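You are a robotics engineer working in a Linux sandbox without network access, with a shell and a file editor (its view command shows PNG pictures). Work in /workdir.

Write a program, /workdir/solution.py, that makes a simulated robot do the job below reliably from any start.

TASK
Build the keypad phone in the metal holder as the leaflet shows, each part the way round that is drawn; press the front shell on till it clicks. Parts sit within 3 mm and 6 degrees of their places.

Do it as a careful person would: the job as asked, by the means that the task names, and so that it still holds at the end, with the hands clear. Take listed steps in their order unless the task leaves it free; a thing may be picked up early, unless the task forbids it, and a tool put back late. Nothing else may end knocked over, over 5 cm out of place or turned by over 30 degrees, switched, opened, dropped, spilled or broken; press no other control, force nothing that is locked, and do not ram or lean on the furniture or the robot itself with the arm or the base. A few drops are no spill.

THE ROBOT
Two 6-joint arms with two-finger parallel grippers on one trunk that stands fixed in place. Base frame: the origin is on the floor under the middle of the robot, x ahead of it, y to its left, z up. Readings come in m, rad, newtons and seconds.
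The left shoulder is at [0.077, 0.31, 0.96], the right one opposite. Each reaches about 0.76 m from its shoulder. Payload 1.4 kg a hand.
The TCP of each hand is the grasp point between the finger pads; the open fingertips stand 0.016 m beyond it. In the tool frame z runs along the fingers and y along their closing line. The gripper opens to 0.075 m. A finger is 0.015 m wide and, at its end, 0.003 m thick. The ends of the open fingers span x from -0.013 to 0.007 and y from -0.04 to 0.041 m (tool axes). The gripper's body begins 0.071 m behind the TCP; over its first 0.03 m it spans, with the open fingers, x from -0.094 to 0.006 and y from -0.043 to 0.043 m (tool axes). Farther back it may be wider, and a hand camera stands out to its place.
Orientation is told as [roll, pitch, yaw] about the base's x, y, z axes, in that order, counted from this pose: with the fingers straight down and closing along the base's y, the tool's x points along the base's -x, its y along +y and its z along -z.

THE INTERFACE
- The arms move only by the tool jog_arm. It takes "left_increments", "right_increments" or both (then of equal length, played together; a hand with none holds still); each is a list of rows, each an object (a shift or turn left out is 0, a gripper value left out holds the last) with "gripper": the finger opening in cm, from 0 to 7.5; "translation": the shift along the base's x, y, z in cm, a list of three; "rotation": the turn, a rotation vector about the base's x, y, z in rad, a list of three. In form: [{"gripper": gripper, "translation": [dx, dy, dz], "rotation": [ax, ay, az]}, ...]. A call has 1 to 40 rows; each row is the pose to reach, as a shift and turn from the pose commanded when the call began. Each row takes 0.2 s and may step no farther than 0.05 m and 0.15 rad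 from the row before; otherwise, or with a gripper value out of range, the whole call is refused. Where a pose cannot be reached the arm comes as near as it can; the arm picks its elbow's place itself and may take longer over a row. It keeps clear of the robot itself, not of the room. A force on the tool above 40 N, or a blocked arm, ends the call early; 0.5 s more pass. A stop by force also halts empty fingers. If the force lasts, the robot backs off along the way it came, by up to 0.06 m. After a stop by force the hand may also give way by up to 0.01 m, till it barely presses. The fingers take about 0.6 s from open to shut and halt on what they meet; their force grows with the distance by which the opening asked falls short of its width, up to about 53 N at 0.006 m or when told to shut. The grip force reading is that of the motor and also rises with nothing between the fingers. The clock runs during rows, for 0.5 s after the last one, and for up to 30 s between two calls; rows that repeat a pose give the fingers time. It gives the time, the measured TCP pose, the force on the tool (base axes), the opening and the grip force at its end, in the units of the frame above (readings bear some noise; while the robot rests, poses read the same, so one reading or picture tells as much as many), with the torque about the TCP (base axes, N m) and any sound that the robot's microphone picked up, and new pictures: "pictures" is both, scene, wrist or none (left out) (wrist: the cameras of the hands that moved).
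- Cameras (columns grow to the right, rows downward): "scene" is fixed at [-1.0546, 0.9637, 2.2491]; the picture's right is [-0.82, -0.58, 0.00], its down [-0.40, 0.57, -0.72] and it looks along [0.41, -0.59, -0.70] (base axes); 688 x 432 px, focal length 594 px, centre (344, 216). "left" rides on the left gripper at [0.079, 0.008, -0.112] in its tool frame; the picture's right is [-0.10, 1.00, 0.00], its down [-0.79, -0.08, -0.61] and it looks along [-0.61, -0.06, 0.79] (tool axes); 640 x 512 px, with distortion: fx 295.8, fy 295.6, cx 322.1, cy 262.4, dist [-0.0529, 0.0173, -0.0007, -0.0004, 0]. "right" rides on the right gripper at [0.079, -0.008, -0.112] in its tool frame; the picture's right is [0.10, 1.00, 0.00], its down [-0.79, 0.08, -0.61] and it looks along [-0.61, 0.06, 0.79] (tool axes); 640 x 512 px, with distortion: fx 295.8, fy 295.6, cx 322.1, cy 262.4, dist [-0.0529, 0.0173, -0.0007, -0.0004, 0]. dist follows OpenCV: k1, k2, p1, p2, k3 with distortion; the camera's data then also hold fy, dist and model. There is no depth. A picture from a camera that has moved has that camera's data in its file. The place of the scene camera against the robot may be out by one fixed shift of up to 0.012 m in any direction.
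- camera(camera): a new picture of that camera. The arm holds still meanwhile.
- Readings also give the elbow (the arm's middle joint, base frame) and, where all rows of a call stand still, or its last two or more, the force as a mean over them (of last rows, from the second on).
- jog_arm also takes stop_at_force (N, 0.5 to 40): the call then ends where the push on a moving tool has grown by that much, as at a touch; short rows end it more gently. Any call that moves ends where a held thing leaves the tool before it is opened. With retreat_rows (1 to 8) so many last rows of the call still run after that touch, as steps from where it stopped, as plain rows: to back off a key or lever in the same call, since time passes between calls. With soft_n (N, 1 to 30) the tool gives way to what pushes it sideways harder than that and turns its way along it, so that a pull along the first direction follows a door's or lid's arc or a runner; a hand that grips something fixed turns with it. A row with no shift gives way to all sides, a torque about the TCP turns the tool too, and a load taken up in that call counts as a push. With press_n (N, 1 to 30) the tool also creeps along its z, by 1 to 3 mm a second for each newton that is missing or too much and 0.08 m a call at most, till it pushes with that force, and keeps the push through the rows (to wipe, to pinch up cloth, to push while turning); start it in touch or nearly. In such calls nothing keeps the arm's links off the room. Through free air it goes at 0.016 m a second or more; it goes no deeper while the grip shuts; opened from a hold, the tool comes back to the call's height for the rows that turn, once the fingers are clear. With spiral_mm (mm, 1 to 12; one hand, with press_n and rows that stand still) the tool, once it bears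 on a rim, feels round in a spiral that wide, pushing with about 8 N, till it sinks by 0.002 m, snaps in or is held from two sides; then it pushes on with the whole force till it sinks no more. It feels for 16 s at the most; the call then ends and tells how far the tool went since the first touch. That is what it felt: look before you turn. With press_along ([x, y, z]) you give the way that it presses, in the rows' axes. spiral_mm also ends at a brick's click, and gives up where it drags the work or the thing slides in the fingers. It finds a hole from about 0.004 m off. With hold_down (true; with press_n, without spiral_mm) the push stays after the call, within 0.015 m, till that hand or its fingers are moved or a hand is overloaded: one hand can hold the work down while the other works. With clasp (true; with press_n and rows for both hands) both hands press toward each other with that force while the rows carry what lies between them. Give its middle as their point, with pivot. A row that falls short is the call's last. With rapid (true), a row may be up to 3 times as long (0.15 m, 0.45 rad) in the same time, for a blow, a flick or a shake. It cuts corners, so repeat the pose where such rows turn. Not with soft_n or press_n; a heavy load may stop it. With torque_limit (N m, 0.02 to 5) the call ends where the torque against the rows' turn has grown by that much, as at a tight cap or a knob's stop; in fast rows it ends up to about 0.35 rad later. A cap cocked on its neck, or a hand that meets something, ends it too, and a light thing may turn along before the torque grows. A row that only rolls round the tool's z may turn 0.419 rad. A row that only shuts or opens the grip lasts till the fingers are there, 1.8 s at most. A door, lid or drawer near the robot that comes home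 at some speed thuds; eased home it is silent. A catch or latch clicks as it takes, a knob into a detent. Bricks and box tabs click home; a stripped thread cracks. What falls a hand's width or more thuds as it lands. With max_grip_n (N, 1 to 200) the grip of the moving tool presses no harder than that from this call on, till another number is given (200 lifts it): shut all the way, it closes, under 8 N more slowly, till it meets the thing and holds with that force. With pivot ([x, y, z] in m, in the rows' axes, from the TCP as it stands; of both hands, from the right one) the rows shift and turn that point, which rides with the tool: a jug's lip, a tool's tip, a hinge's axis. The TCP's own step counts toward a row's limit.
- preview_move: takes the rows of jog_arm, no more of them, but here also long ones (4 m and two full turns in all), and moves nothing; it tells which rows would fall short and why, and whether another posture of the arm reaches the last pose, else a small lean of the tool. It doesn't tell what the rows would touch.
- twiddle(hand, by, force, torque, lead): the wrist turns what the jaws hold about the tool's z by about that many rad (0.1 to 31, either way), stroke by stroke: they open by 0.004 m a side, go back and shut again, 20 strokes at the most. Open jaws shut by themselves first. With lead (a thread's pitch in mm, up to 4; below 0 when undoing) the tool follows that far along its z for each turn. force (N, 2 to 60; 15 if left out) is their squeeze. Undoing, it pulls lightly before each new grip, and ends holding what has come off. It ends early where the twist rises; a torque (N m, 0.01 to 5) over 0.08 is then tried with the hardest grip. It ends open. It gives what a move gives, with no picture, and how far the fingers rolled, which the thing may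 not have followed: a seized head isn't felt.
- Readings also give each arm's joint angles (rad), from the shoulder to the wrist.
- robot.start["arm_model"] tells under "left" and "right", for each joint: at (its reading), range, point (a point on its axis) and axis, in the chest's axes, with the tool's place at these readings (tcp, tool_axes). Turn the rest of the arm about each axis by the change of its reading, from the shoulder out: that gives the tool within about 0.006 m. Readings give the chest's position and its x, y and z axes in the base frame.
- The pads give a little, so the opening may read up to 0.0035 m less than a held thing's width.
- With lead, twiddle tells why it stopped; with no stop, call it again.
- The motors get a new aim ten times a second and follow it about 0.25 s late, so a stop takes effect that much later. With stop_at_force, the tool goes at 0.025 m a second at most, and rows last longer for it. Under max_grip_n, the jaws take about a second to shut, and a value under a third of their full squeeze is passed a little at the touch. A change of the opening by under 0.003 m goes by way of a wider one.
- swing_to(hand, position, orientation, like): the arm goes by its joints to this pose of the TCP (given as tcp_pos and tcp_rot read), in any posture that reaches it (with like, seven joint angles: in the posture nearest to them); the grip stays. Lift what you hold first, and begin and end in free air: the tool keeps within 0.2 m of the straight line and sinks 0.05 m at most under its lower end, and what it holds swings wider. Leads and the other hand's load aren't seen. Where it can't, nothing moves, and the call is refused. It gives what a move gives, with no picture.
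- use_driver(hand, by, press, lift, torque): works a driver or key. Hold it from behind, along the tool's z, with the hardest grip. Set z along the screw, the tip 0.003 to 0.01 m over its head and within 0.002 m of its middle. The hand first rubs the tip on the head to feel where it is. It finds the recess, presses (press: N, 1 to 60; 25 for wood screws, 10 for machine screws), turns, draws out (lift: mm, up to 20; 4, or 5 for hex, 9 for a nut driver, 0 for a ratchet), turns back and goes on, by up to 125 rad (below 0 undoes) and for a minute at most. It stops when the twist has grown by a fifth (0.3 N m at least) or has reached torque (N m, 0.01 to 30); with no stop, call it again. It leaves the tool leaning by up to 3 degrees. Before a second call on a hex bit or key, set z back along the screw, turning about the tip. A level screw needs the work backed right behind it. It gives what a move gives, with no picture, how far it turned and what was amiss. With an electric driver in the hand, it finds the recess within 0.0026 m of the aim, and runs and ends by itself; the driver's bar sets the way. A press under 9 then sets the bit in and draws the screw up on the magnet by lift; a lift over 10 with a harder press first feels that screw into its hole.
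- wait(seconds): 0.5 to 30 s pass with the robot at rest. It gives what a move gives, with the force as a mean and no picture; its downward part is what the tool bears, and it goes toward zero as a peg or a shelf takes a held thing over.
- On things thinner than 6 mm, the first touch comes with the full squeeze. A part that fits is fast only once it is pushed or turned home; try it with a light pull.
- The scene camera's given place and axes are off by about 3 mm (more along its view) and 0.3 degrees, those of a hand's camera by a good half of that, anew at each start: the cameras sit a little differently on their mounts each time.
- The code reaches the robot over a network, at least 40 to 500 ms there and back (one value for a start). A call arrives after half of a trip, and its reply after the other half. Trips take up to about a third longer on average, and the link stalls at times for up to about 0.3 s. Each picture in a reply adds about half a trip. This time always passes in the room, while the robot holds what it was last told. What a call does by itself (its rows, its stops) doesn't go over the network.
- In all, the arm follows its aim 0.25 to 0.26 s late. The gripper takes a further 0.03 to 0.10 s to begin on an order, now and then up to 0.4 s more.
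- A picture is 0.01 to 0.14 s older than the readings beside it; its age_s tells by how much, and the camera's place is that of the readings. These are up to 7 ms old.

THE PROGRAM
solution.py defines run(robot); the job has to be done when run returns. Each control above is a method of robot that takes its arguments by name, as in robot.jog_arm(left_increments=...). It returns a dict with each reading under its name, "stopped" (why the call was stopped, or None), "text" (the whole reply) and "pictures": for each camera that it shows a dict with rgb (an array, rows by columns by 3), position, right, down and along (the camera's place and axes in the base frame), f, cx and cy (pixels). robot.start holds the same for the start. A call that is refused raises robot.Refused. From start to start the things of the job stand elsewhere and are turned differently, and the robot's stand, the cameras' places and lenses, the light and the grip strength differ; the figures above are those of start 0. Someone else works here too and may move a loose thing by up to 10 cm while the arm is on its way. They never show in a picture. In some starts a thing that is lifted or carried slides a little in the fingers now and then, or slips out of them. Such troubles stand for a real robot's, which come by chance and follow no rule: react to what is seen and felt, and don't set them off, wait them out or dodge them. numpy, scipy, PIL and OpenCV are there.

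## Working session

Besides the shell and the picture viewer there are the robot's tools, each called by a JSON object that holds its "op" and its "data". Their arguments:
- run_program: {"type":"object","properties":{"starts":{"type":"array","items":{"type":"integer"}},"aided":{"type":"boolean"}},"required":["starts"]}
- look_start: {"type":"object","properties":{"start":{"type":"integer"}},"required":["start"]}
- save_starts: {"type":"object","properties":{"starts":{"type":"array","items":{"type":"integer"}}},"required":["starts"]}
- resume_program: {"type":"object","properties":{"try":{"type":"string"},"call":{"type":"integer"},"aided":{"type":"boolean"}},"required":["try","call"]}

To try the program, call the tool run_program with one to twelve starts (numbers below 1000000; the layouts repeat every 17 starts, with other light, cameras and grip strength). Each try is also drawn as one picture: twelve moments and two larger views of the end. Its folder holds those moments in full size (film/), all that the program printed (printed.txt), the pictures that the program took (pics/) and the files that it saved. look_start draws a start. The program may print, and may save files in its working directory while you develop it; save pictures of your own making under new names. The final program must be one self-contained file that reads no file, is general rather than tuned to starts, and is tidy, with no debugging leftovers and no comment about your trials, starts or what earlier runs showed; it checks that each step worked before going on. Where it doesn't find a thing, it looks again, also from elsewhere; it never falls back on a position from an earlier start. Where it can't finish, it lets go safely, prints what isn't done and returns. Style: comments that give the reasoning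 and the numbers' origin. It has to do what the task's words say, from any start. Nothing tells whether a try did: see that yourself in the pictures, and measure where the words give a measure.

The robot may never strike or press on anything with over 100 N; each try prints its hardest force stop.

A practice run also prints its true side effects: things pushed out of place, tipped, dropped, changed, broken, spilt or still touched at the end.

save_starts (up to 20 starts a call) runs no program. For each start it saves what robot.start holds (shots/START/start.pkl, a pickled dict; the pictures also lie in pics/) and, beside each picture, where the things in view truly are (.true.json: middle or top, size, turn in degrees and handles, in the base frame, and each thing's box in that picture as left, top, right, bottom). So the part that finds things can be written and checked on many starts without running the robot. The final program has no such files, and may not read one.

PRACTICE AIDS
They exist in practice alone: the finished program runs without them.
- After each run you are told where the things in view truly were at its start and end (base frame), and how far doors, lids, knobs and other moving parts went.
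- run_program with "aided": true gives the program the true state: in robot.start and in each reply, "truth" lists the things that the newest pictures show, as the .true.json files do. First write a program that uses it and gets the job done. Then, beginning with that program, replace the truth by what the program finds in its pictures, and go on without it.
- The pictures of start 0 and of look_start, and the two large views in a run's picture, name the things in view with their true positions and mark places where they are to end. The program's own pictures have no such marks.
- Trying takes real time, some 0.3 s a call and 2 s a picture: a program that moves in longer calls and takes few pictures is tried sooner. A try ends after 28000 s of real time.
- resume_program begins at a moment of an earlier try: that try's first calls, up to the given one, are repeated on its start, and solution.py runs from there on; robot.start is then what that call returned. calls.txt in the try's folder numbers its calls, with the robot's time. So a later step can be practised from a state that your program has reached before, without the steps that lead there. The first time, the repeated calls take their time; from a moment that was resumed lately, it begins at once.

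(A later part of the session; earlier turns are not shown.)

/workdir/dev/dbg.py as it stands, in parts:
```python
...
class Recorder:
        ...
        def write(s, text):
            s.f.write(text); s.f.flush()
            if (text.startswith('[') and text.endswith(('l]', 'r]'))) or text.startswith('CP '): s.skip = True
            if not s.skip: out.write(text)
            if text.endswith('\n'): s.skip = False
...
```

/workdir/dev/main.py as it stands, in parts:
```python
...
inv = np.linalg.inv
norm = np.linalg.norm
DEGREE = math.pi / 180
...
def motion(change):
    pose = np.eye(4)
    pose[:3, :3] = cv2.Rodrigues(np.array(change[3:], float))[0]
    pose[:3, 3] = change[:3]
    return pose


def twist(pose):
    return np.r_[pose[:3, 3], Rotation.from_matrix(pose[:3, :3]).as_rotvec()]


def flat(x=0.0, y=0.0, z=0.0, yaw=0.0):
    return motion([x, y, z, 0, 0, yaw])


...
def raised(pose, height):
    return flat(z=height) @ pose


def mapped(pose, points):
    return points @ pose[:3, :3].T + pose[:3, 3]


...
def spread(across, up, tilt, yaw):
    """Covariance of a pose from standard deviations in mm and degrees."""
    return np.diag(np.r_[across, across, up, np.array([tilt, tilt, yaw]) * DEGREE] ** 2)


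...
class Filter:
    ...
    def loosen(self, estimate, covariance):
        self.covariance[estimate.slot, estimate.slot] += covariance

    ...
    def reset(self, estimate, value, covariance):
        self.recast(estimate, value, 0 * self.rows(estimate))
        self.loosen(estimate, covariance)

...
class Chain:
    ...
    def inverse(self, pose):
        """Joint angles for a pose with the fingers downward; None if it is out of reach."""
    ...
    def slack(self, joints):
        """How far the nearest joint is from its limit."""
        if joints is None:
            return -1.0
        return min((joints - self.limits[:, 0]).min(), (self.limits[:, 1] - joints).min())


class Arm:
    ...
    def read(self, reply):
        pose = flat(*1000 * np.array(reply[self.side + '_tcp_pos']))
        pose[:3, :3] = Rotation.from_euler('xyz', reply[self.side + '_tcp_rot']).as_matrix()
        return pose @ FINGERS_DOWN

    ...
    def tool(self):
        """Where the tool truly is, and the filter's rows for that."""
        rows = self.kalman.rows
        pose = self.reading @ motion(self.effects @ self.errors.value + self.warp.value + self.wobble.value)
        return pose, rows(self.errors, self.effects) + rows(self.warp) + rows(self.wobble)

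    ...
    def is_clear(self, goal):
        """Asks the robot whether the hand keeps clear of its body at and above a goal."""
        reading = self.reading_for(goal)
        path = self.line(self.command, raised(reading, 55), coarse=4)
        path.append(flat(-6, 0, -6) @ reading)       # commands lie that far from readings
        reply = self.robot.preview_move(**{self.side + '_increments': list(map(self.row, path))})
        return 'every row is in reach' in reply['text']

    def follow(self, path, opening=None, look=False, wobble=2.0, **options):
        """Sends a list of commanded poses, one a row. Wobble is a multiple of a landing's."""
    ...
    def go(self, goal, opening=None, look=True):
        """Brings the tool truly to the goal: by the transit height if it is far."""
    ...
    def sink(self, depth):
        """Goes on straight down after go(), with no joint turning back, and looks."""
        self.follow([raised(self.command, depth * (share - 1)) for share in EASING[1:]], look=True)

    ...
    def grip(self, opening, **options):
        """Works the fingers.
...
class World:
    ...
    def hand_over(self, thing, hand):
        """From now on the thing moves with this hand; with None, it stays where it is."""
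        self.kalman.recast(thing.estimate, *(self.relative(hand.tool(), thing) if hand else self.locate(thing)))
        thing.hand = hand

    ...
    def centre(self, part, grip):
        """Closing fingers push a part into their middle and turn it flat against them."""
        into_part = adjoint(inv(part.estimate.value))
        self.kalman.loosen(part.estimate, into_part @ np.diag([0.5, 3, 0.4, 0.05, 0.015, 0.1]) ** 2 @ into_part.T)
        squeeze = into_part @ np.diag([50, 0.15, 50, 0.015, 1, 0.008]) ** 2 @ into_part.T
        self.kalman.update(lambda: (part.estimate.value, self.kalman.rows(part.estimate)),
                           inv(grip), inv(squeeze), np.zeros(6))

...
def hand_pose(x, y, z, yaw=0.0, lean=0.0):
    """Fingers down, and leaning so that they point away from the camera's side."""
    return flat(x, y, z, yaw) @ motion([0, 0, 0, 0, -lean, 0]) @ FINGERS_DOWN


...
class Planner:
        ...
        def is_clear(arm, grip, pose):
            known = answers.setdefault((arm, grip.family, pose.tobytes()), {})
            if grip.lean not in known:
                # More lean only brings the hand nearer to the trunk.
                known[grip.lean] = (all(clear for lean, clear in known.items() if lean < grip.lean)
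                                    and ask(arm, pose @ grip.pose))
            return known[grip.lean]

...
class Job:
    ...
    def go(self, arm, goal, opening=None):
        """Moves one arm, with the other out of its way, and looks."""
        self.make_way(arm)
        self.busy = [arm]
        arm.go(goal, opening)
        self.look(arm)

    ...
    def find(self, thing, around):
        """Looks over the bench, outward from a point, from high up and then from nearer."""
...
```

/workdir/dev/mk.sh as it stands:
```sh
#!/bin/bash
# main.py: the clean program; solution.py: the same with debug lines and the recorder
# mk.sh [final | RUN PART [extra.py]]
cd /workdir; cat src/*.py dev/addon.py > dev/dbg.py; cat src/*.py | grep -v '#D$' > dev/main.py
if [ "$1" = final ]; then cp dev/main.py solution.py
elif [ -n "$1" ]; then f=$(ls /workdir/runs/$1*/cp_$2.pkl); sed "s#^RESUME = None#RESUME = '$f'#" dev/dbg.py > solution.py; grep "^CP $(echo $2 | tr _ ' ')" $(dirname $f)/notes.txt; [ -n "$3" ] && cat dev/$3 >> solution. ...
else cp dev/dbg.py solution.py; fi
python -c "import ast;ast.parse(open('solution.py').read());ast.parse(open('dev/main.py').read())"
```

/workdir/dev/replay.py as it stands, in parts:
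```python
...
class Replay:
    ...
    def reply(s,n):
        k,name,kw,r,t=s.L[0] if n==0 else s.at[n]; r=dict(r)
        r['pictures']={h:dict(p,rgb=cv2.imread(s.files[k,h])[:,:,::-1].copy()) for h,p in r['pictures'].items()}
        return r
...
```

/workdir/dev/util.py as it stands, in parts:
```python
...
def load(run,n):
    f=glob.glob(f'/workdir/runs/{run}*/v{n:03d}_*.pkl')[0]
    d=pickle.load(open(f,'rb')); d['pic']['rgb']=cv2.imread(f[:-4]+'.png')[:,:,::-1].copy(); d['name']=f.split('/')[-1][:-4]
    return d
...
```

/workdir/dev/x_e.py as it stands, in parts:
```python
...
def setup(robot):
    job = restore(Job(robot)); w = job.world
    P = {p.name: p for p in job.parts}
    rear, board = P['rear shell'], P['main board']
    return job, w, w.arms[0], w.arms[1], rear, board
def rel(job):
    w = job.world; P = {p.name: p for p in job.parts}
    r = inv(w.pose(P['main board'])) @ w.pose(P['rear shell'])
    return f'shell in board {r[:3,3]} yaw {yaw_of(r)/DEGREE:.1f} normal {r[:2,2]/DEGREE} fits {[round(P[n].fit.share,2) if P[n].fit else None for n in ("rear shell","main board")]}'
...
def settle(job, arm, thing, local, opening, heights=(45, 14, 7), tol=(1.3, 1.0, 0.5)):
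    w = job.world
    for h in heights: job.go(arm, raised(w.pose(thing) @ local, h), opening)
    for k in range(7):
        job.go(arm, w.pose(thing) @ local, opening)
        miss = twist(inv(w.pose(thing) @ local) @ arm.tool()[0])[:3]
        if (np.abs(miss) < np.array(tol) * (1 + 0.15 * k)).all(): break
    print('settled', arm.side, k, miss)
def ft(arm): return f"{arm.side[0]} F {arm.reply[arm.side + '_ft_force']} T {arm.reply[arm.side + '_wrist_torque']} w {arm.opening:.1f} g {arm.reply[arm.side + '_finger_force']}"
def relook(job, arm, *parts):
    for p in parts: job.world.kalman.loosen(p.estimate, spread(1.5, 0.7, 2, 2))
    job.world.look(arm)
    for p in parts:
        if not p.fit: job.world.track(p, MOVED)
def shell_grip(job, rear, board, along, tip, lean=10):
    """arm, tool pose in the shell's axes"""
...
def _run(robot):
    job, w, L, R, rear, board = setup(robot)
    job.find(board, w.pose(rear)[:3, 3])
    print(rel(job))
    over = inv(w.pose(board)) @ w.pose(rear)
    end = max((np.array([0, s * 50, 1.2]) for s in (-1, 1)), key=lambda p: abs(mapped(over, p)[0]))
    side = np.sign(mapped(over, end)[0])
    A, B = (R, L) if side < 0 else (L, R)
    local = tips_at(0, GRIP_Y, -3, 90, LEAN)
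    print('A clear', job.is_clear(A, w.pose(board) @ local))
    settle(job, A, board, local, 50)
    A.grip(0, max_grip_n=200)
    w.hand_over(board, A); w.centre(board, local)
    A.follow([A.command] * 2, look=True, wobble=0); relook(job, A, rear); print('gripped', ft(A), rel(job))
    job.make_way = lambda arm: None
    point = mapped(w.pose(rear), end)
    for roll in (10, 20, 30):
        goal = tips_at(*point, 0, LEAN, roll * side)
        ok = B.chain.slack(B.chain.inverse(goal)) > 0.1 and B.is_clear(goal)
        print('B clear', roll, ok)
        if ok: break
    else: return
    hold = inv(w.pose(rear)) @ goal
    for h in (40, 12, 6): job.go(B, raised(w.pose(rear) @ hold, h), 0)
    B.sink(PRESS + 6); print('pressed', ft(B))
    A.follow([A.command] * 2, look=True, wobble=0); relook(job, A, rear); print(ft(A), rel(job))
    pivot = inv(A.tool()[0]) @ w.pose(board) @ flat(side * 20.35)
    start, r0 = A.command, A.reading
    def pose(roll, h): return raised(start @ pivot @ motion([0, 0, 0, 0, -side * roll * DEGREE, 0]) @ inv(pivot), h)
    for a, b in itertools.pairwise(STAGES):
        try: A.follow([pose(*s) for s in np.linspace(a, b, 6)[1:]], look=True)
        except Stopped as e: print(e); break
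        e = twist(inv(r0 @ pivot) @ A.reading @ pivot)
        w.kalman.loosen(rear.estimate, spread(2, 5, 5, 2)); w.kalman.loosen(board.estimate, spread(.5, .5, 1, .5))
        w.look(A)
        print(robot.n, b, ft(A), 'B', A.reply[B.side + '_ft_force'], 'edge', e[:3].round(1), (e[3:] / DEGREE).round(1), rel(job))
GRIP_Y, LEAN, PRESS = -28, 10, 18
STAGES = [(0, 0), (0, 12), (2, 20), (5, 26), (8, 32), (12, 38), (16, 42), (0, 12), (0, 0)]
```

{"op": "resume_program", "data": {"try": "022_start20", "call": 21}}

```text
start 20: the program ran to its end; ended at 128 s after 25 calls; force stops 0; side effects: keypad board is still touched; keypad rear is still touched; picture: runs/033_start20/film.png
truly, at the start (base frame, m): rear shell middle [0.346, -0.048, 0.759], turned -3.0 degrees; small battery middle [0.315, 0.24, 0.755], turned 90.0 degrees; loudspeaker middle [0.395, 0.24, 0.755], turned 0.0 degrees; rear camera middle [0.45, 0.24, 0.755], turned -90.0 degrees; vibration motor middle [0.505, 0.24, 0.755], turned -90.0 degrees; torch module middle [0.465, 0.155, 0.755], turned 0.0 degrees; main board middle [0.33, -0.087, 0.754], turned -92.0 degrees; display module middle [0.307, -0.181, 0.754], turned 88.0 degrees; earpiece middle [0.382, -0.183, 0.754], turned -92.0 degrees; keypad middle [0.462, -0.186, 0.756], turned -92.0 degrees; front shell middle [0.485, -0.095, 0.75], turned -92.0 degrees; parts rest middle [0.408, -0.139, 0.746], turned -92.0 degrees; mended phone middle [0.355, -0.31, 0.748], turned -86.0 degrees; boxed charger middle [0.495, -0.31, 0.749], turned -95.0 degrees; brown mailer left inner wall middle [0.355, -0.431, 0.741], turned to -0.0 degrees (shut 90.0, open 0.0); parts rest middle [0.405, 0.195, 0.746], turned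 -90.0 degrees
truly, at the end (base frame, m): rear shell middle [0.343, -0.062, 0.765], turned -4.0 degrees; torch module middle [0.465, 0.155, 0.755], turned 0.0 degrees; main board middle [0.326, -0.1, 0.764], turned -91.0 degrees; display module middle [0.307, -0.181, 0.754], turned 88.0 degrees; earpiece middle [0.382, -0.183, 0.754], turned -92.0 degrees; keypad middle [0.462, -0.186, 0.756], turned -92.0 degrees; front shell middle [0.485, -0.095, 0.75], turned -92.0 degrees; parts rest middle [0.408, -0.139, 0.746], turned -92.0 degrees; parts rest middle [0.405, 0.195, 0.746], turned -90.0 degrees; mended phone middle [0.355, -0.31, 0.748], turned -86.0 degrees; boxed charger middle [0.495, -0.31, 0.749], turned -95.0 degrees; brown mailer left inner wall middle [0.355, -0.431, 0.741], turned to -0.0 degrees (shut 90.0, open 0.0); leaflet middle [0.71, 0.056, 0.873], turned -96.0 degrees; brown mailer left wall top middle [0.355, -0.463, 0.741], turned to -0.0 degrees (shut 90.0, open 0.0); brown mailer left outer wall middle [0.355, -0.495, 0.741], turned to -0.0 degrees (shut 90.0, open 0.0); brown mailer left front ear middle [0.276, -0.505, 0.741], turned to -0.0 degrees (shut 90.0, open 0.0)
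truly, parts that move: brown mailer left inner wall turns from 90 (shut) to 0 (open) degrees: -0 at the start, -0 to -0 on the way, -0 at the end; brown mailer left wall top turns from 90 (shut) to 0 (open) degrees: -0 at the start, -0 to -0 on the way, -0 at the end; brown mailer left outer wall turns from 90 (shut) to 0 (open) degrees: -0 at the start, -0 to -0 on the way, -0 at the end; brown mailer left front ear turns from 90 (shut) to 0 (open) degrees: -0 at the start, -0 to -0 on the way, -0 at the end
resumed 75.0 75.0 [-0.1 -0.1 -0.2]
shell in board [-39.08  15.33   0.58] yaw 88.6 normal [-1.   -0.03] fits [None, None]
A clear True
settled right 1 [-1.14 -0.57 -0.53]
gripped r F [-1.6, -3.1, 4.3] T [0.31, -0.17, 0.0] w 39.7 g 56.6 shell in board [-38.03  20.39   1.12] yaw 91.0 normal [-4.69  0.9 ] fits [0.62, 0.43]
B clear 10 False
B clear 20 False
B clear 30 True
pressed l F [-1.6, 3.8, 9.0] T [0.05, 0.1, -0.02] w 0.0 g 43.6
r F [-1.0, -2.2, 2.8] T [0.37, -0.02, -0.05] w 39.7 g 57.2 shell in board [-37.78  19.27   4.22] yaw 88.4 normal [-4.95 -1.1 ] fits [0.6, 0.47]
39 (0, 12) r F [1.5, 0.5, -4.3] T [-0.13, 0.12, 0.01] w 39.7 g 56.0 B [-1.4, 2.5, 7.0] edge [ 1.8 -0.9  1.8] [-0.2 -0.3 -0.4] shell in board [-37.87  20.11   2.17] yaw 88.5 normal [-5.5  -0.32] fits [0.64, 0.55]
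40 (2, 20) r F [0.7, 1.7, -5.3] T [-0.31, 0.09, -0.12] w 39.7 g 56.7 B [-1.9, 1.4, 6.0] edge [ 8.8 -2.2  4.7] [-0.5 -0.6 -0.9] shell in board [-41.51  21.31   0.82] yaw 89.3 normal [-4.81 -0.57] fits [0.6, 0.68]
41 (5, 26) r F [2.8, 3.0, -6.5] T [-0.44, 0.15, -0.09] w 39.7 g 56.8 B [-1.8, 0.8, 7.0] edge [14.2 -4.9  7.4] [-0.8  0.9 -1.2] shell in board [-41.38  27.45  -4.45] yaw 88.6 normal [-5.66 -2.65] fits [0.65, 0.75]
42 (8, 32) r F [4.5, 4.4, -8.4] T [-0.6, 0.22, -0.26] w 39.7 g 56.8 B [-2.9, 1.4, 7.1] edge [14.8 -3.8 14.3] [-0.4  3.6 -1.4] shell in board [-41.46  26.69 -12.25] yaw 88.8 normal [-8.24 -2.3 ] fits [None, None]
43 (12, 38) r F [3.0, 2.2, -5.7] T [-0.55, 0.05, -0.09] w 39.7 g 56.2 B [-1.6, 1.1, 6.7] edge [16.2 -2.7 18.1] [-0.3  7.  -1.4] shell in board [-41.76  25.69 -18.44] yaw 88.9 normal [-11.63  -2.12] fits [None, None]
44 (16, 42) r F [3.9, 2.7, -7.7] T [-0.7, 0.07, -0.07] w 39.7 g 56.4 B [-2.1, 1.6, 6.7] edge [19.9 -1.5 20.8] [ 0.1  9.9 -1. ] shell in board [-43.82  24.29 -23.01] yaw 88.4 normal [-14.43  -1.75] fits [None, None]
45 (0, 12) r F [-2.2, -5.2, 3.6] T [0.34, -0.2, 0.03] w 39.7 g 56.4 B [-1.4, -0.6, 4.4] edge [12.  -4.4 12.2] [-0.6 -1.9 -0. ] shell in board [-39.89  26.32  -8.8 ] yaw 87.5 normal [-3.04 -2.45] fits [None, None]
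46 (0, 0) r F [-1.6, -5.9, 8.5] T [0.6, -0.14, -0.04] w 39.7 g 56.3 B [-1.3, -0.8, 4.4] edge [12.3 -5.1  6.8] [-0.8 -2.  -0. ] shell in board [-40.53  27.88  -0.78] yaw 87.2 normal [-0.22 -4.86] fits [None, 0.66]
real seconds 89
```

```bash
cd /workdir/dev; rm -f /tmp/a.png; ls ../runs/033_start20/pics | grep png | tail -12 | tr '\n' ' '; python - <<'E'
import cv2, numpy as np, glob
fs=sorted(glob.glob('/workdir/runs/033_start20/pics/*_right.png'))[-9:]
ims=[cv2.imread(f)[40:330,120:520] for f in (fs[0],fs[2],fs[4],fs[6],fs[7],fs[8])]
ims=[cv2.resize(i,None,fx=1.4,fy=1.4,interpolation=cv2.INTER_CUBIC) for i in ims]
cv2.imwrite('/tmp/a.png',np.vstack([np.hstack(ims[:3]),np.hstack(ims[3:])]))
E
```

```text
050_left.png 051_left.png 053_left.png 054_right.png 055_right.png 056_right.png 058_right.png 059_right.png 060_right.png 061_right.png 063_right.png 064_right.png 
```

View /tmp/a.png

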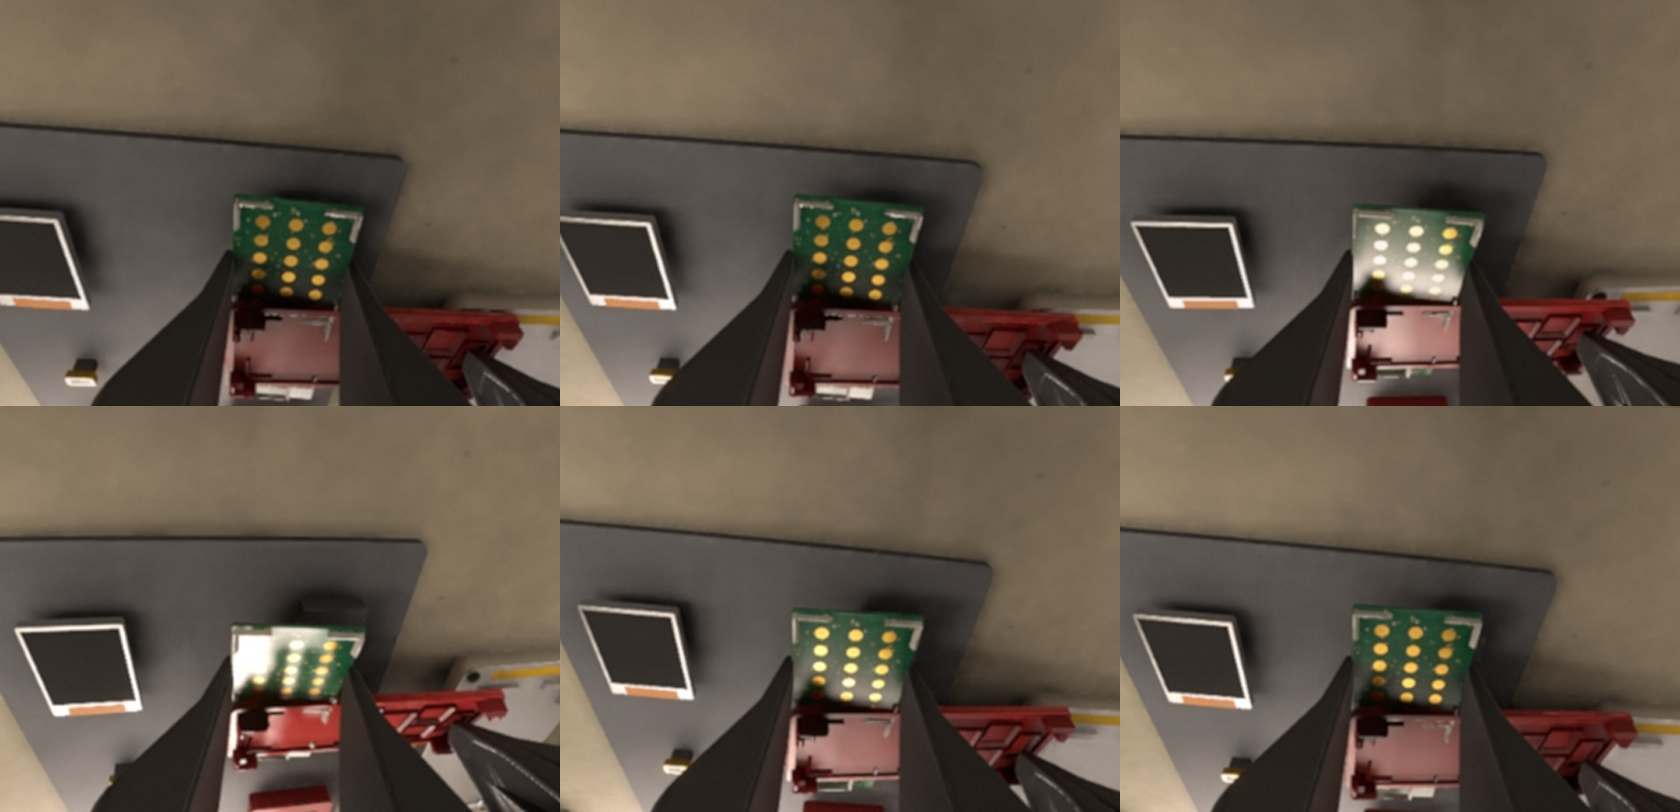

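```bash
cd /workdir/dev; cat > x_e4.py <<'E'
def tilted(point, yaw, toward, angle):
    axis = np.cross([0, 0, 1], toward)
    pose = motion(np.r_[0, 0, 0, axis * angle * DEGREE]) @ hand_pose(0, 0, 0, yaw * DEGREE, 0)
    return flat(*(point - mapped(pose, np.array([0.5, 0, 17.3])))) @ pose
def _run(robot):
    job, w, L, R, rear, board = setup(robot)
    job.find(board, w.pose(rear)[:3, 3])
    print(rel(job))
    under = inv(w.pose(rear)) @ w.pose(board)
    side = np.sign(under[0, 3])
    A, local = shell_grip(job, rear, board, ALONG, TIP, LEAN)
    B = L if A is R else R
    settle(job, A, rear, local, 61)
    A.grip(0, max_grip_n=200)
    w.hand_over(rear, A); w.centre(rear, local)
    A.follow([A.command] * 2, look=True, wobble=0); relook(job, A, board); print('gripped', ft(A), rel(job))
    job.make_way = lambda arm: None
    point = mapped(w.pose(board), np.array(POINT))
    toward = point - A.tool()[0][:3, 3]; toward[2] = 0; toward /= norm(toward)
    found = None
    for angle in (15, 25, 35, 45):
        for swing in (0, 45, -45):
            t = flat(yaw=swing * DEGREE)[:3, :3] @ toward
            for yaw in (math.atan2(t[1], t[0]) / DEGREE + d for d in (90, -90, 180, 135, -135)):
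                goal = tilted(point, yaw, t, angle)
                if not found and B.chain.slack(B.chain.inverse(goal)) > 0.1 and B.chain.slack(B.chain.inverse(raised(goal, 55))) > 0.1 and B.is_clear(goal):
                    found = goal; print('B', B.side, angle, swing, round(yaw), robot.n)
    if found is None: print('none', robot.n); return
    hold = inv(w.pose(board)) @ found
    for h in (40, 12, 6): job.go(B, raised(w.pose(board) @ hold, h), 0)
    B.sink(PRESS + 6); print('pressed', ft(B))
    pivot = inv(A.tool()[0]) @ w.pose(rear) @ flat(0, ALONG, 0)
    start, r0 = A.command, A.reading
    def pose(roll, h): return raised(start @ pivot @ motion([0, 0, 0, 0, -side * roll * DEGREE, 0]) @ inv(pivot), h)
    for a, b in itertools.pairwise(STAGES):
        try: A.follow([pose(*s) for s in np.linspace(a, b, 6)[1:]], look=True)
        except Stopped as e: print(e); break
        e = twist(inv(r0 @ pivot) @ A.reading @ pivot)
        print(robot.n, b, ft(A), 'B', A.reply[B.side + '_ft_force'], 'edge', e[:3].round(1), (e[3:] / DEGREE).round(1))
ALONG, TIP, LEAN, PRESS, POINT = -53, 5, 10, 40, (8, -38, 1.25)
STAGES = [(0, 0), (0, 12), (2, 20), (4, 28), (6, 36), (8, 44), (10, 50), (0, 20)]
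E
cat x_lib.py x_e4.py > x_e.py; bash mk.sh 022_start20 rear_shell x_e.py
```

```text
CP rear shell call 21
```

{"op": "resume_program", "data": {"try": "022_start20", "call": 21}}

```text
start 20: the program ran to its end; ended at 119 s after 55 calls; force stops 0; side effects: keypad rear is still touched; picture: runs/034_start20/film.png
truly, at the start (base frame, m): rear shell middle [0.346, -0.048, 0.759], turned -3.0 degrees; small battery middle [0.315, 0.24, 0.755], turned 90.0 degrees; loudspeaker middle [0.395, 0.24, 0.755], turned 0.0 degrees; rear camera middle [0.45, 0.24, 0.755], turned -90.0 degrees; vibration motor middle [0.505, 0.24, 0.755], turned -90.0 degrees; torch module middle [0.465, 0.155, 0.755], turned 0.0 degrees; main board middle [0.33, -0.087, 0.754], turned -92.0 degrees; display module middle [0.307, -0.181, 0.754], turned 88.0 degrees; earpiece middle [0.382, -0.183, 0.754], turned -92.0 degrees; keypad middle [0.462, -0.186, 0.756], turned -92.0 degrees; front shell middle [0.485, -0.095, 0.75], turned -92.0 degrees; parts rest middle [0.408, -0.139, 0.746], turned -92.0 degrees; mended phone middle [0.355, -0.31, 0.748], turned -86.0 degrees; boxed charger middle [0.495, -0.31, 0.749], turned -95.0 degrees; brown mailer left inner wall middle [0.355, -0.431, 0.741], turned to -0.0 degrees (shut 90.0, open 0.0); parts rest middle [0.405, 0.195, 0.746], turned -90.0 degrees
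truly, at the end (base frame, m): rear shell middle [0.347, -0.049, 0.762], turned -3.0 degrees; small battery middle [0.315, 0.24, 0.755], turned 90.0 degrees; loudspeaker middle [0.395, 0.24, 0.755], turned 0.0 degrees; rear camera middle [0.45, 0.24, 0.755], turned -90.0 degrees; torch module middle [0.465, 0.155, 0.755], turned 0.0 degrees; main board middle [0.331, -0.087, 0.755], turned -91.0 degrees; display module middle [0.307, -0.181, 0.754], turned 88.0 degrees; earpiece middle [0.382, -0.183, 0.754], turned -92.0 degrees; keypad middle [0.462, -0.186, 0.756], turned -92.0 degrees; front shell middle [0.485, -0.094, 0.75], turned -92.0 degrees; parts rest middle [0.408, -0.139, 0.746], turned -92.0 degrees; mended phone middle [0.355, -0.31, 0.748], turned -86.0 degrees; boxed charger middle [0.495, -0.31, 0.749], turned -95.0 degrees; parts rest middle [0.405, 0.195, 0.746], turned -90.0 degrees; brown mailer left inner wall middle [0.355, -0.431, 0.741], turned to -0.0 degrees (shut 90.0, open 0.0); brown mailer left wall top middle [0.355, -0.463, 0.741], turned to -0.0 degrees (shut 90.0, open 0.0)
truly, parts that move: brown mailer left inner wall turns from 90 (shut) to 0 (open) degrees: -0 at the start, -0 to -0 on the way, -0 at the end; brown mailer left front ear turns from 90 (shut) to 0 (open) degrees: -0 at the start, -0 to -0 on the way, -0 at the end; brown mailer left wall top turns from 90 (shut) to 0 (open) degrees: -0 at the start, -0 to -0 on the way, -0 at the end; brown mailer left outer wall turns from 90 (shut) to 0 (open) degrees: -0 at the start, -0 to -0 on the way, -0 at the end; brown mailer left back ear turns from 90 (shut) to 0 (open) degrees: 0 at the start, 0 to 0 on the way, 0 at the end
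resumed 75.0 75.0 [-0.1 -0.1 -0.2]
shell in board [-39.08  15.33   0.58] yaw 88.6 normal [-1.   -0.03] fits [None, None]
settled right 4 [-0.81 -0.59  0.2 ]
gripped r F [0.7, -0.2, 2.6] T [-0.03, 0.16, 0.03] w 46.7 g 57.2 shell in board [-39.57  14.67  -1.78] yaw 88.7 normal [-5.58 -0.52] fits [0.8, 0.94]
B left 45 -45 261 76
Traceback (most recent call last):
  File "solution.py", line 1955, in run
    try: _run(rec)
         ~~~~^^^^^
  File "solution.py", line 2025, in _run
    if not found and B.chain.slack(B.chain.inverse(goal)) > 0.1 and B.chain.slack(B.chain.inverse(raised(goal, 55))) > 0.1 and B.is_clear(goal):
           ^^^^^
ValueError: The truth value of an array with more than one element is ambiguous. Use a.any() or a.all()

real seconds 57
```

```bash
cd /workdir/dev; sed -i 's/if not found and/if found is None and/; s/for angle in (15, 25, 35, 45)/for angle in (45,)/' x_e4.py; cat x_lib.py x_e4.py > x_e.py; bash mk.sh 022_start20 rear_shell x_e.py
```

```text
CP rear shell call 21
```

{"op": "resume_program", "data": {"try": "022_start20", "call": 21}}

```text
start 20: the program ran to its end; ended at 144 s after 34 calls; force stops 0; side effects: keypad rear is still touched; keypad board is still touched; picture: runs/035_start20/film.png
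truly, at the start (base frame, m): rear shell middle [0.346, -0.048, 0.759], turned -3.0 degrees; small battery middle [0.315, 0.24, 0.755], turned 90.0 degrees; loudspeaker middle [0.395, 0.24, 0.755], turned 0.0 degrees; rear camera middle [0.45, 0.24, 0.755], turned -90.0 degrees; vibration motor middle [0.505, 0.24, 0.755], turned -90.0 degrees; torch module middle [0.465, 0.155, 0.755], turned 0.0 degrees; main board middle [0.33, -0.087, 0.754], turned -92.0 degrees; display module middle [0.307, -0.181, 0.754], turned 88.0 degrees; earpiece middle [0.382, -0.183, 0.754], turned -92.0 degrees; keypad middle [0.462, -0.186, 0.756], turned -92.0 degrees; front shell middle [0.485, -0.095, 0.75], turned -92.0 degrees; parts rest middle [0.408, -0.139, 0.746], turned -92.0 degrees; mended phone middle [0.355, -0.31, 0.748], turned -86.0 degrees; boxed charger middle [0.495, -0.31, 0.749], turned -95.0 degrees; brown mailer left inner wall middle [0.355, -0.431, 0.741], turned to -0.0 degrees (shut 90.0, open 0.0); parts rest middle [0.405, 0.195, 0.746], turned -90.0 degrees
truly, at the end (base frame, m): rear shell middle [0.353, -0.049, 0.771], turned -3.0 degrees; main board middle [0.337, -0.088, 0.764], turned -90.0 degrees; display module middle [0.307, -0.181, 0.754], turned 88.0 degrees; earpiece middle [0.382, -0.183, 0.754], turned -92.0 degrees; keypad middle [0.462, -0.186, 0.756], turned -92.0 degrees; front shell middle [0.485, -0.094, 0.75], turned -92.0 degrees; parts rest middle [0.408, -0.139, 0.746], turned -92.0 degrees; mended phone middle [0.355, -0.31, 0.748], turned -86.0 degrees; boxed charger middle [0.495, -0.31, 0.749], turned -95.0 degrees; parts rest middle [0.405, 0.195, 0.746], turned -90.0 degrees; brown mailer left inner wall middle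 [0.355, -0.431, 0.741], turned to -0.0 degrees (shut 90.0, open 0.0); brown mailer left wall top middle [0.355, -0.463, 0.741], turned to -0.0 degrees (shut 90.0, open 0.0); brown mailer left outer wall middle [0.355, -0.495, 0.741], turned to -0.0 degrees (shut 90.0, open 0.0); leaflet middle [0.71, 0.056, 0.873], turned -96.0 degrees; brown mailer left front ear middle [0.276, -0.505, 0.741], turned to -0.0 degrees (shut 90.0, open 0.0); brown mailer left back ear middle [0.434, -0.505, 0.741], turned to 0.0 degrees (shut 90.0, open 0.0)
truly, parts that move: brown mailer left inner wall turns from 90 (shut) to 0 (open) degrees: -0 at the start, -0 to -0 on the way, -0 at the end; brown mailer left front ear turns from 90 (shut) to 0 (open) degrees: -0 at the start, -0 to -0 on the way, -0 at the end; brown mailer left wall top turns from 90 (shut) to 0 (open) degrees: -0 at the start, -0 to -0 on the way, -0 at the end; brown mailer left outer wall turns from 90 (shut) to 0 (open) degrees: -0 at the start, -0 to -0 on the way, -0 at the end; brown mailer left back ear turns from 90 (shut) to 0 (open) degrees: 0 at the start, 0 to 0 on the way, 0 at the end
resumed 75.0 75.0 [-0.1 -0.1 -0.2]
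shell in board [-39.08  15.33   0.58] yaw 88.6 normal [-1.   -0.03] fits [None, None]
settled right 4 [ 0.21 -0.28 -0.1 ]
gripped r F [0.6, 0.0, 2.2] T [0.01, 0.12, 0.05] w 46.7 g 57.1 shell in board [-38.98  14.95  -2.17] yaw 88.5 normal [-6.05 -0.11] fits [0.81, 0.85]
B left 45 -45 259 44
pressed l F [-1.0, 0.7, 6.7] T [0.06, -0.01, -0.01] w 0.0 g 44.2
49 (0, 12) r F [0.4, -0.5, -5.6] T [0.03, -0.24, 0.04] w 46.7 g 57.1 B [-0.6, 0.6, 8.3] edge [ 4.  -0.4  1.2] [-0.2 -0.6  0.2]
50 (2, 20) r F [1.7, -0.4, -9.1] T [0.02, -0.42, 0.08] w 46.7 g 57.0 B [-0.8, 1.3, 7.5] edge [ 5.3 -3.3  4.6] [-1.2  0.5  1.1]
51 (4, 28) r F [-3.8, -2.8, -9.3] T [-0.03, -0.61, 0.09] w 46.7 g 56.8 B [-0.1, 2.2, 7.8] edge [ 8.7 -7.7  9. ] [-2.1  2.1  1. ]
52 (6, 36) r F [-2.6, -4.2, -11.3] T [0.01, -0.61, 0.1] w 46.7 g 57.2 B [-1.7, 2.1, 8.4] edge [11.  -8.7 13.9] [-2.3  3.2  1.3]
53 (8, 44) r F [4.4, -0.6, -13.4] T [-0.13, -0.73, 0.1] w 46.7 g 56.4 B [-1.4, 2.9, 10.3] edge [ 13.8 -11.1  19.8] [-2.6  4.8  1.1]
54 (10, 50) r F [-1.3, -4.0, -12.4] T [-0.06, -0.78, 0.16] w 46.7 g 56.6 B [-1.6, 2.5, 9.6] edge [ 16.2 -12.8  23.9] [-3.1  6.5  1.7]
55 (0, 20) r F [4.5, 2.2, -6.5] T [-0.03, -0.27, 0.03] w 46.7 g 57.5 B [-0.4, -0.1, 7.0] edge [ 6.8 -0.1  9.7] [-0.1 -0.9  0.3]
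real seconds 111
```

```bash
cd /workdir/dev; python - <<'E'
s=open('x_e3.py').read()
s=s.replace("end = max((np.array([0, s * 50, 1.2])","end = max((np.array([-14, s * 43, 1.2])")
s=s.replace("""        try: A.follow(""","""        before = inv(A.tool()[0]) @ w.pose(rear)
        try: A.follow(""")
s=s.replace("""        w.kalman.loosen(rear.estimate, spread(2, 5, 5, 2)); w.kalman.loosen(board.estimate, spread(.5, .5, 1, .5))
""","""        w.kalman.reset(rear.estimate, A.tool()[0] @ before, spread(1, 3, 4, 1)); w.kalman.loosen(board.estimate, spread(.5, .5, 3, .5))
""")
s=s.replace("for roll in (10, 20, 30)","for roll in (25, 30, 35, 40)")
s=s.replace("GRIP_Y, LEAN, PRESS = -28, 10, 18","GRIP_Y, LEAN, PRESS = -25, 10, 45")
s=s.replace("STAGES = [(0, 0), (0, 12), (2, 20), (5, 26), (8, 32), (12, 38), (16, 42), (0, 12), (0, 0)]","STAGES = [(0, 0), (0, 12), (4, 22), (8, 30), (12, 36), (16, 42), (20, 46), (24, 50), (28, 52), (32, 54), (16, 40), (0, 12), (0, 0)]")
s=s.replace("    point = mapped(w.pose(rear), end)\n","    point = mapped(w.pose(rear), end); print('point on board', mapped(over, end))\n")
open('x_e3.py','w').write(s)
E
cat x_lib.py x_e3.py > x_e.py; bash mk.sh 022_start20 rear_shell x_e.py
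```

```text
CP rear shell call 21
```

{"op": "resume_program", "data": {"try": "022_start20", "call": 21}}

```text
start 20: the program ran to its end; ended at 117 s after 20 calls; force stops 0; side effects: keypad rear is still touched; picture: runs/036_start20/film.png
truly, at the start (base frame, m): rear shell middle [0.346, -0.048, 0.759], turned -3.0 degrees; small battery middle [0.315, 0.24, 0.755], turned 90.0 degrees; loudspeaker middle [0.395, 0.24, 0.755], turned 0.0 degrees; rear camera middle [0.45, 0.24, 0.755], turned -90.0 degrees; vibration motor middle [0.505, 0.24, 0.755], turned -90.0 degrees; torch module middle [0.465, 0.155, 0.755], turned 0.0 degrees; main board middle [0.33, -0.087, 0.754], turned -92.0 degrees; display module middle [0.307, -0.181, 0.754], turned 88.0 degrees; earpiece middle [0.382, -0.183, 0.754], turned -92.0 degrees; keypad middle [0.462, -0.186, 0.756], turned -92.0 degrees; front shell middle [0.485, -0.095, 0.75], turned -92.0 degrees; parts rest middle [0.408, -0.139, 0.746], turned -92.0 degrees; mended phone middle [0.355, -0.31, 0.748], turned -86.0 degrees; boxed charger middle [0.495, -0.31, 0.749], turned -95.0 degrees; brown mailer left inner wall middle [0.355, -0.431, 0.741], turned to -0.0 degrees (shut 90.0, open 0.0); parts rest middle [0.405, 0.195, 0.746], turned -90.0 degrees
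truly, at the end (base frame, m): rear shell middle [0.341, -0.075, 0.758], turned -8.0 degrees; loudspeaker middle [0.395, 0.24, 0.755], turned 0.0 degrees; rear camera middle [0.45, 0.24, 0.755], turned -90.0 degrees; main board middle [0.322, -0.112, 0.757], turned -96.0 degrees; display module middle [0.307, -0.181, 0.754], turned 88.0 degrees; earpiece middle [0.382, -0.183, 0.754], turned -92.0 degrees; keypad middle [0.462, -0.186, 0.756], turned -92.0 degrees; front shell middle [0.485, -0.095, 0.75], turned -92.0 degrees; parts rest middle [0.408, -0.139, 0.746], turned -92.0 degrees; parts rest middle [0.405, 0.195, 0.746], turned -90.0 degrees; mended phone middle [0.355, -0.31, 0.748], turned -86.0 degrees; boxed charger middle [0.495, -0.31, 0.749], turned -95.0 degrees; brown mailer left inner wall middle [0.355, -0.431, 0.741], turned to -0.0 degrees (shut 90.0, open 0.0); brown mailer left wall top middle [0.355, -0.463, 0.741], turned to -0.0 degrees (shut 90.0, open 0.0); leaflet middle [0.71, 0.056, 0.873], turned -96.0 degrees; brown mailer left outer wall middle [0.355, -0.495, 0.741], turned to -0.0 degrees (shut 90.0, open 0.0)
truly, parts that move: brown mailer left inner wall turns from 90 (shut) to 0 (open) degrees: -0 at the start, -0 to -0 on the way, -0 at the end; brown mailer left wall top turns from 90 (shut) to 0 (open) degrees: -0 at the start, -0 to -0 on the way, -0 at the end; brown mailer left outer wall turns from 90 (shut) to 0 (open) degrees: -0 at the start, -0 to -0 on the way, -0 at the end; brown mailer left front ear turns from 90 (shut) to 0 (open) degrees: -0 at the start, -0 to -0 on the way, -0 at the end; brown mailer left back ear turns from 90 (shut) to 0 (open) degrees: 0 at the start, 0 to 0 on the way, 0 at the end
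resumed 75.0 75.0 [-0.1 -0.1 -0.2]
shell in board [-39.08  15.33   0.58] yaw 88.6 normal [-1.   -0.03] fits [None, None]
A clear True
settled right 0 [ 1.09  0.26 -0.2 ]
gripped r F [0.1, -0.5, 0.9] T [0.16, -0.08, 0.03] w 39.7 g 56.5 shell in board [-33.67  17.27  -0.79] yaw 88.0 normal [-2.88  0.54] fits [None, 0.46]
point on board [-82.41   2.34   1.02]
B clear 25 False
B clear 30 False
B clear 35 True
pressed l F [-7.2, 19.1, 25.4] T [0.03, -0.02, -0.1] w 0.0 g 39.6
r F [0.5, -4.0, 3.8] T [0.98, -0.18, -0.07] w 39.7 g 56.6 shell in board [-41.93  20.78   2.98] yaw 88.2 normal [-5.41 -2.53] fits [0.59, 0.54]
38 (0, 12) r F [3.0, -1.9, -2.3] T [0.41, 0.02, -0.03] w 39.7 g 56.8 B [-5.4, 12.9, 19.8] edge [5.6 0.3 2.6] [ 0.3 -1.2 -0.2] shell in board [-38.13  22.22  -0.01] yaw 89.1 normal [-5.38 -1.05] fits [0.69, 0.72]
39 (4, 22) r F [3.3, 0.8, -9.1] T [-0.53, 0.19, -0.16] w 39.7 g 56.6 B [-3.5, 3.8, 13.1] edge [18.3 -3.7  2.2] [-0.1 -1.  -1.3] shell in board [-38.49  21.62   0.19] yaw 89.6 normal [-4.64 -0.28] fits [0.67, 0.76]
40 (8, 30) r F [3.6, 1.8, -7.6] T [-0.65, 0.09, -0.17] w 39.7 g 56.8 B [-4.0, 3.2, 11.4] edge [22.1 -5.5  7.1] [-0.4  1.6 -1.2] shell in board [-38.42  17.68  -5.25] yaw 88.8 normal [-7.81  8.63] fits [0.59, None]
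stopped in row 5 (right hand): the held thing left the tool; the commanded pose is now the measured one
real seconds 85
```

```bash
cd /workdir/dev; python - <<'E'
import glob, json, numpy as np, math
def R(a): a=math.radians(a); return np.array([[math.cos(a),-math.sin(a)],[math.sin(a),math.cos(a)]])
L=json.load(open('layouts.json'))
homes={'small battery':('left mat',(-45,-90)),'loudspeaker':('left mat',(-45,-10)),'rear camera':('left mat',(-45,45)),'vibration motor':('left mat',(-45,100)),'torch module':('left mat',(40,60)),'main board':('right mat',(-50,-80)),'display module':('right mat',(45,-100)),'earpiece':('right mat',(45,-25)),'keypad':('right mat',(45,55)),'front shell':('right mat',(-50,75))}
for k in range(17):
    T={}
    for f in glob.glob(f'/workdir/shots/{k}/pics/*.true.json'):
        for t in json.load(open(f))['things']: T[t['name']]=t
    l={n:np.array(p) for n,p in L[str(k)].items()}
    h=l['holder']; s=f'{k:2d} '
    def loc(base,n): 
        c=np.array(T[n]['centre'])*1000; return (np.linalg.inv(base)@np.r_[c,1])[:2], (T[n]['yaw']-math.degrees(math.atan2(base[1,0],base[0,0]))+180)%360-180
    p,y=loc(h,'rear shell'); s+=f"rear in holder {p.round()} {y:.0f} tilt {T['rear shell']['tilt']} |"
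    p,y=loc(l['right mat'],'front shell'); s+=f" front off home {(p-homes['front shell'][1]).round()} {y:.0f} tilt {T['front shell']['tilt']} z {T['front shell']['centre'][2]}"
    p,y=loc(h,'front shell'); s+=f" in holder {p.round()} |"
    for m in ('left mat','right mat'): s+=f" {(l[m]-h)[:2,3].round()} {math.degrees(math.atan2(l[m][1,0],l[m][0,0])):.0f}"
    for n,(m,hm) in homes.items():
        if n in T and n!='front shell':
            p,y=loc(l[m],n)
            if np.abs(p-hm).max()>4: s+=f' {n} {(p-hm).round()}'
    print(s)
E
```

```text
 0 rear in holder [-20.  18.] -112 tilt 4 | front off home [3. 1.] 0 tilt 0 z 0.75 in holder [114. 133.] | [-29. 163.] -91 [  56. -158.] -92
 1 rear in holder [31. 10.] -167 tilt 0 | front off home [ 2. -0.] 0 tilt 0 z 0.75 in holder [136.  70.] | [  6. 168.] -90 [  -8. -178.] -94
 2 rear in holder [ 7. 40.] 22 tilt 3 | front off home [ 3. -1.] 0 tilt 0 z 0.75 in holder [141.  85.] | [  3. 155.] -95 [  12. -191.] -88
 3 rear in holder [ 78. -59.] 87 tilt 0 | front off home [ 3. -0.] 0 tilt 0 z 0.75 in holder [125.  80.] | [  0. 165.] -90 [   4. -169.] -92
 4 rear in holder [48. 24.] -179 tilt 20 | front off home [ 3. -0.] 0 tilt 0 z 0.75 in holder [156. 102.] | [-35. 159.] -93 [  22. -194.] -97
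 5 rear in holder [-46. -60.] 72 tilt 1 | front off home [-11. -23.] -175 tilt 0 z 0.75 in holder [129.  64.] | [-18. 148.] -87 [  14. -192.] -88
 6 rear in holder [-12. -75.] 15 tilt 11 | front off home [-20.   1.] 159 tilt 0 z 0.75 in holder [123.  79.] | [  0. 165.] -90 [  -5. -184.] -97
 7 rear in holder [-101.  -42.] -167 tilt 0 | front off home [-15. -20.] -149 tilt 0 z 0.75 in holder [122.  90.] | [-18. 156.] -86 [  24. -175.] -101
 8 rear in holder [-42. -16.] 172 tilt 15 | front off home [3. 0.] 0 tilt 0 z 0.75 in holder [159. 108.] | [  0. 165.] -90 [  30. -202.] -93
 9 rear in holder [ 15. -43.] -1 tilt 3 | front off home [3. 1.] 0 tilt 0 z 0.75 in holder [127.  56.] | [ 23. 153.] -88 [ -19. -175.] -89
10 rear in holder [ -1. -30.] -104 tilt 4 | front off home [2. 0.] 0 tilt 0 z 0.75 in holder [130. 121.] | [  0. 165.] -90 [  50. -184.] -85
11 rear in holder [10. 60.] -91 tilt 0 | front off home [ 2. -0.] 0 tilt 0 z 0.75 in holder [139.  63.] | [-25. 163.] -88 [ -15. -181.] -94
12 rear in holder [-8. -8.] 39 tilt 0 | front off home [-57.  59.] -167 tilt 4 z 0.749 in holder [ 58. 139.] | [  0. 165.] -90 [   5. -165.] -90
13 rear in holder [ -0. -84.] -18 tilt 10 | front off home [-24.  -7.] -6 tilt 0 z 0.75 in holder [132.  44.] | [  0. 165.] -90 [ -26. -203.] -92
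14 rear in holder [102. -44.] -47 tilt 2 | front off home [32. 15.] -175 tilt 0 z 0.75 in holder [160. 113.] | [ 37. 149.] -88 [  23. -181.] -88
15 rear in holder [-108.  -82.] -161 tilt 0 | front off home [-11. -12.] 160 tilt 0 z 0.75 in holder [104.  71.] | [  2. 154.] -84 [   8. -165.] -90
16 rear in holder [ 94. -45.] -87 tilt 0 | front off home [ 34. -11.] -177 tilt 0 z 0.75 in holder [149.  69.] | [-12. 146.] -88 [   5. -165.] -90
```

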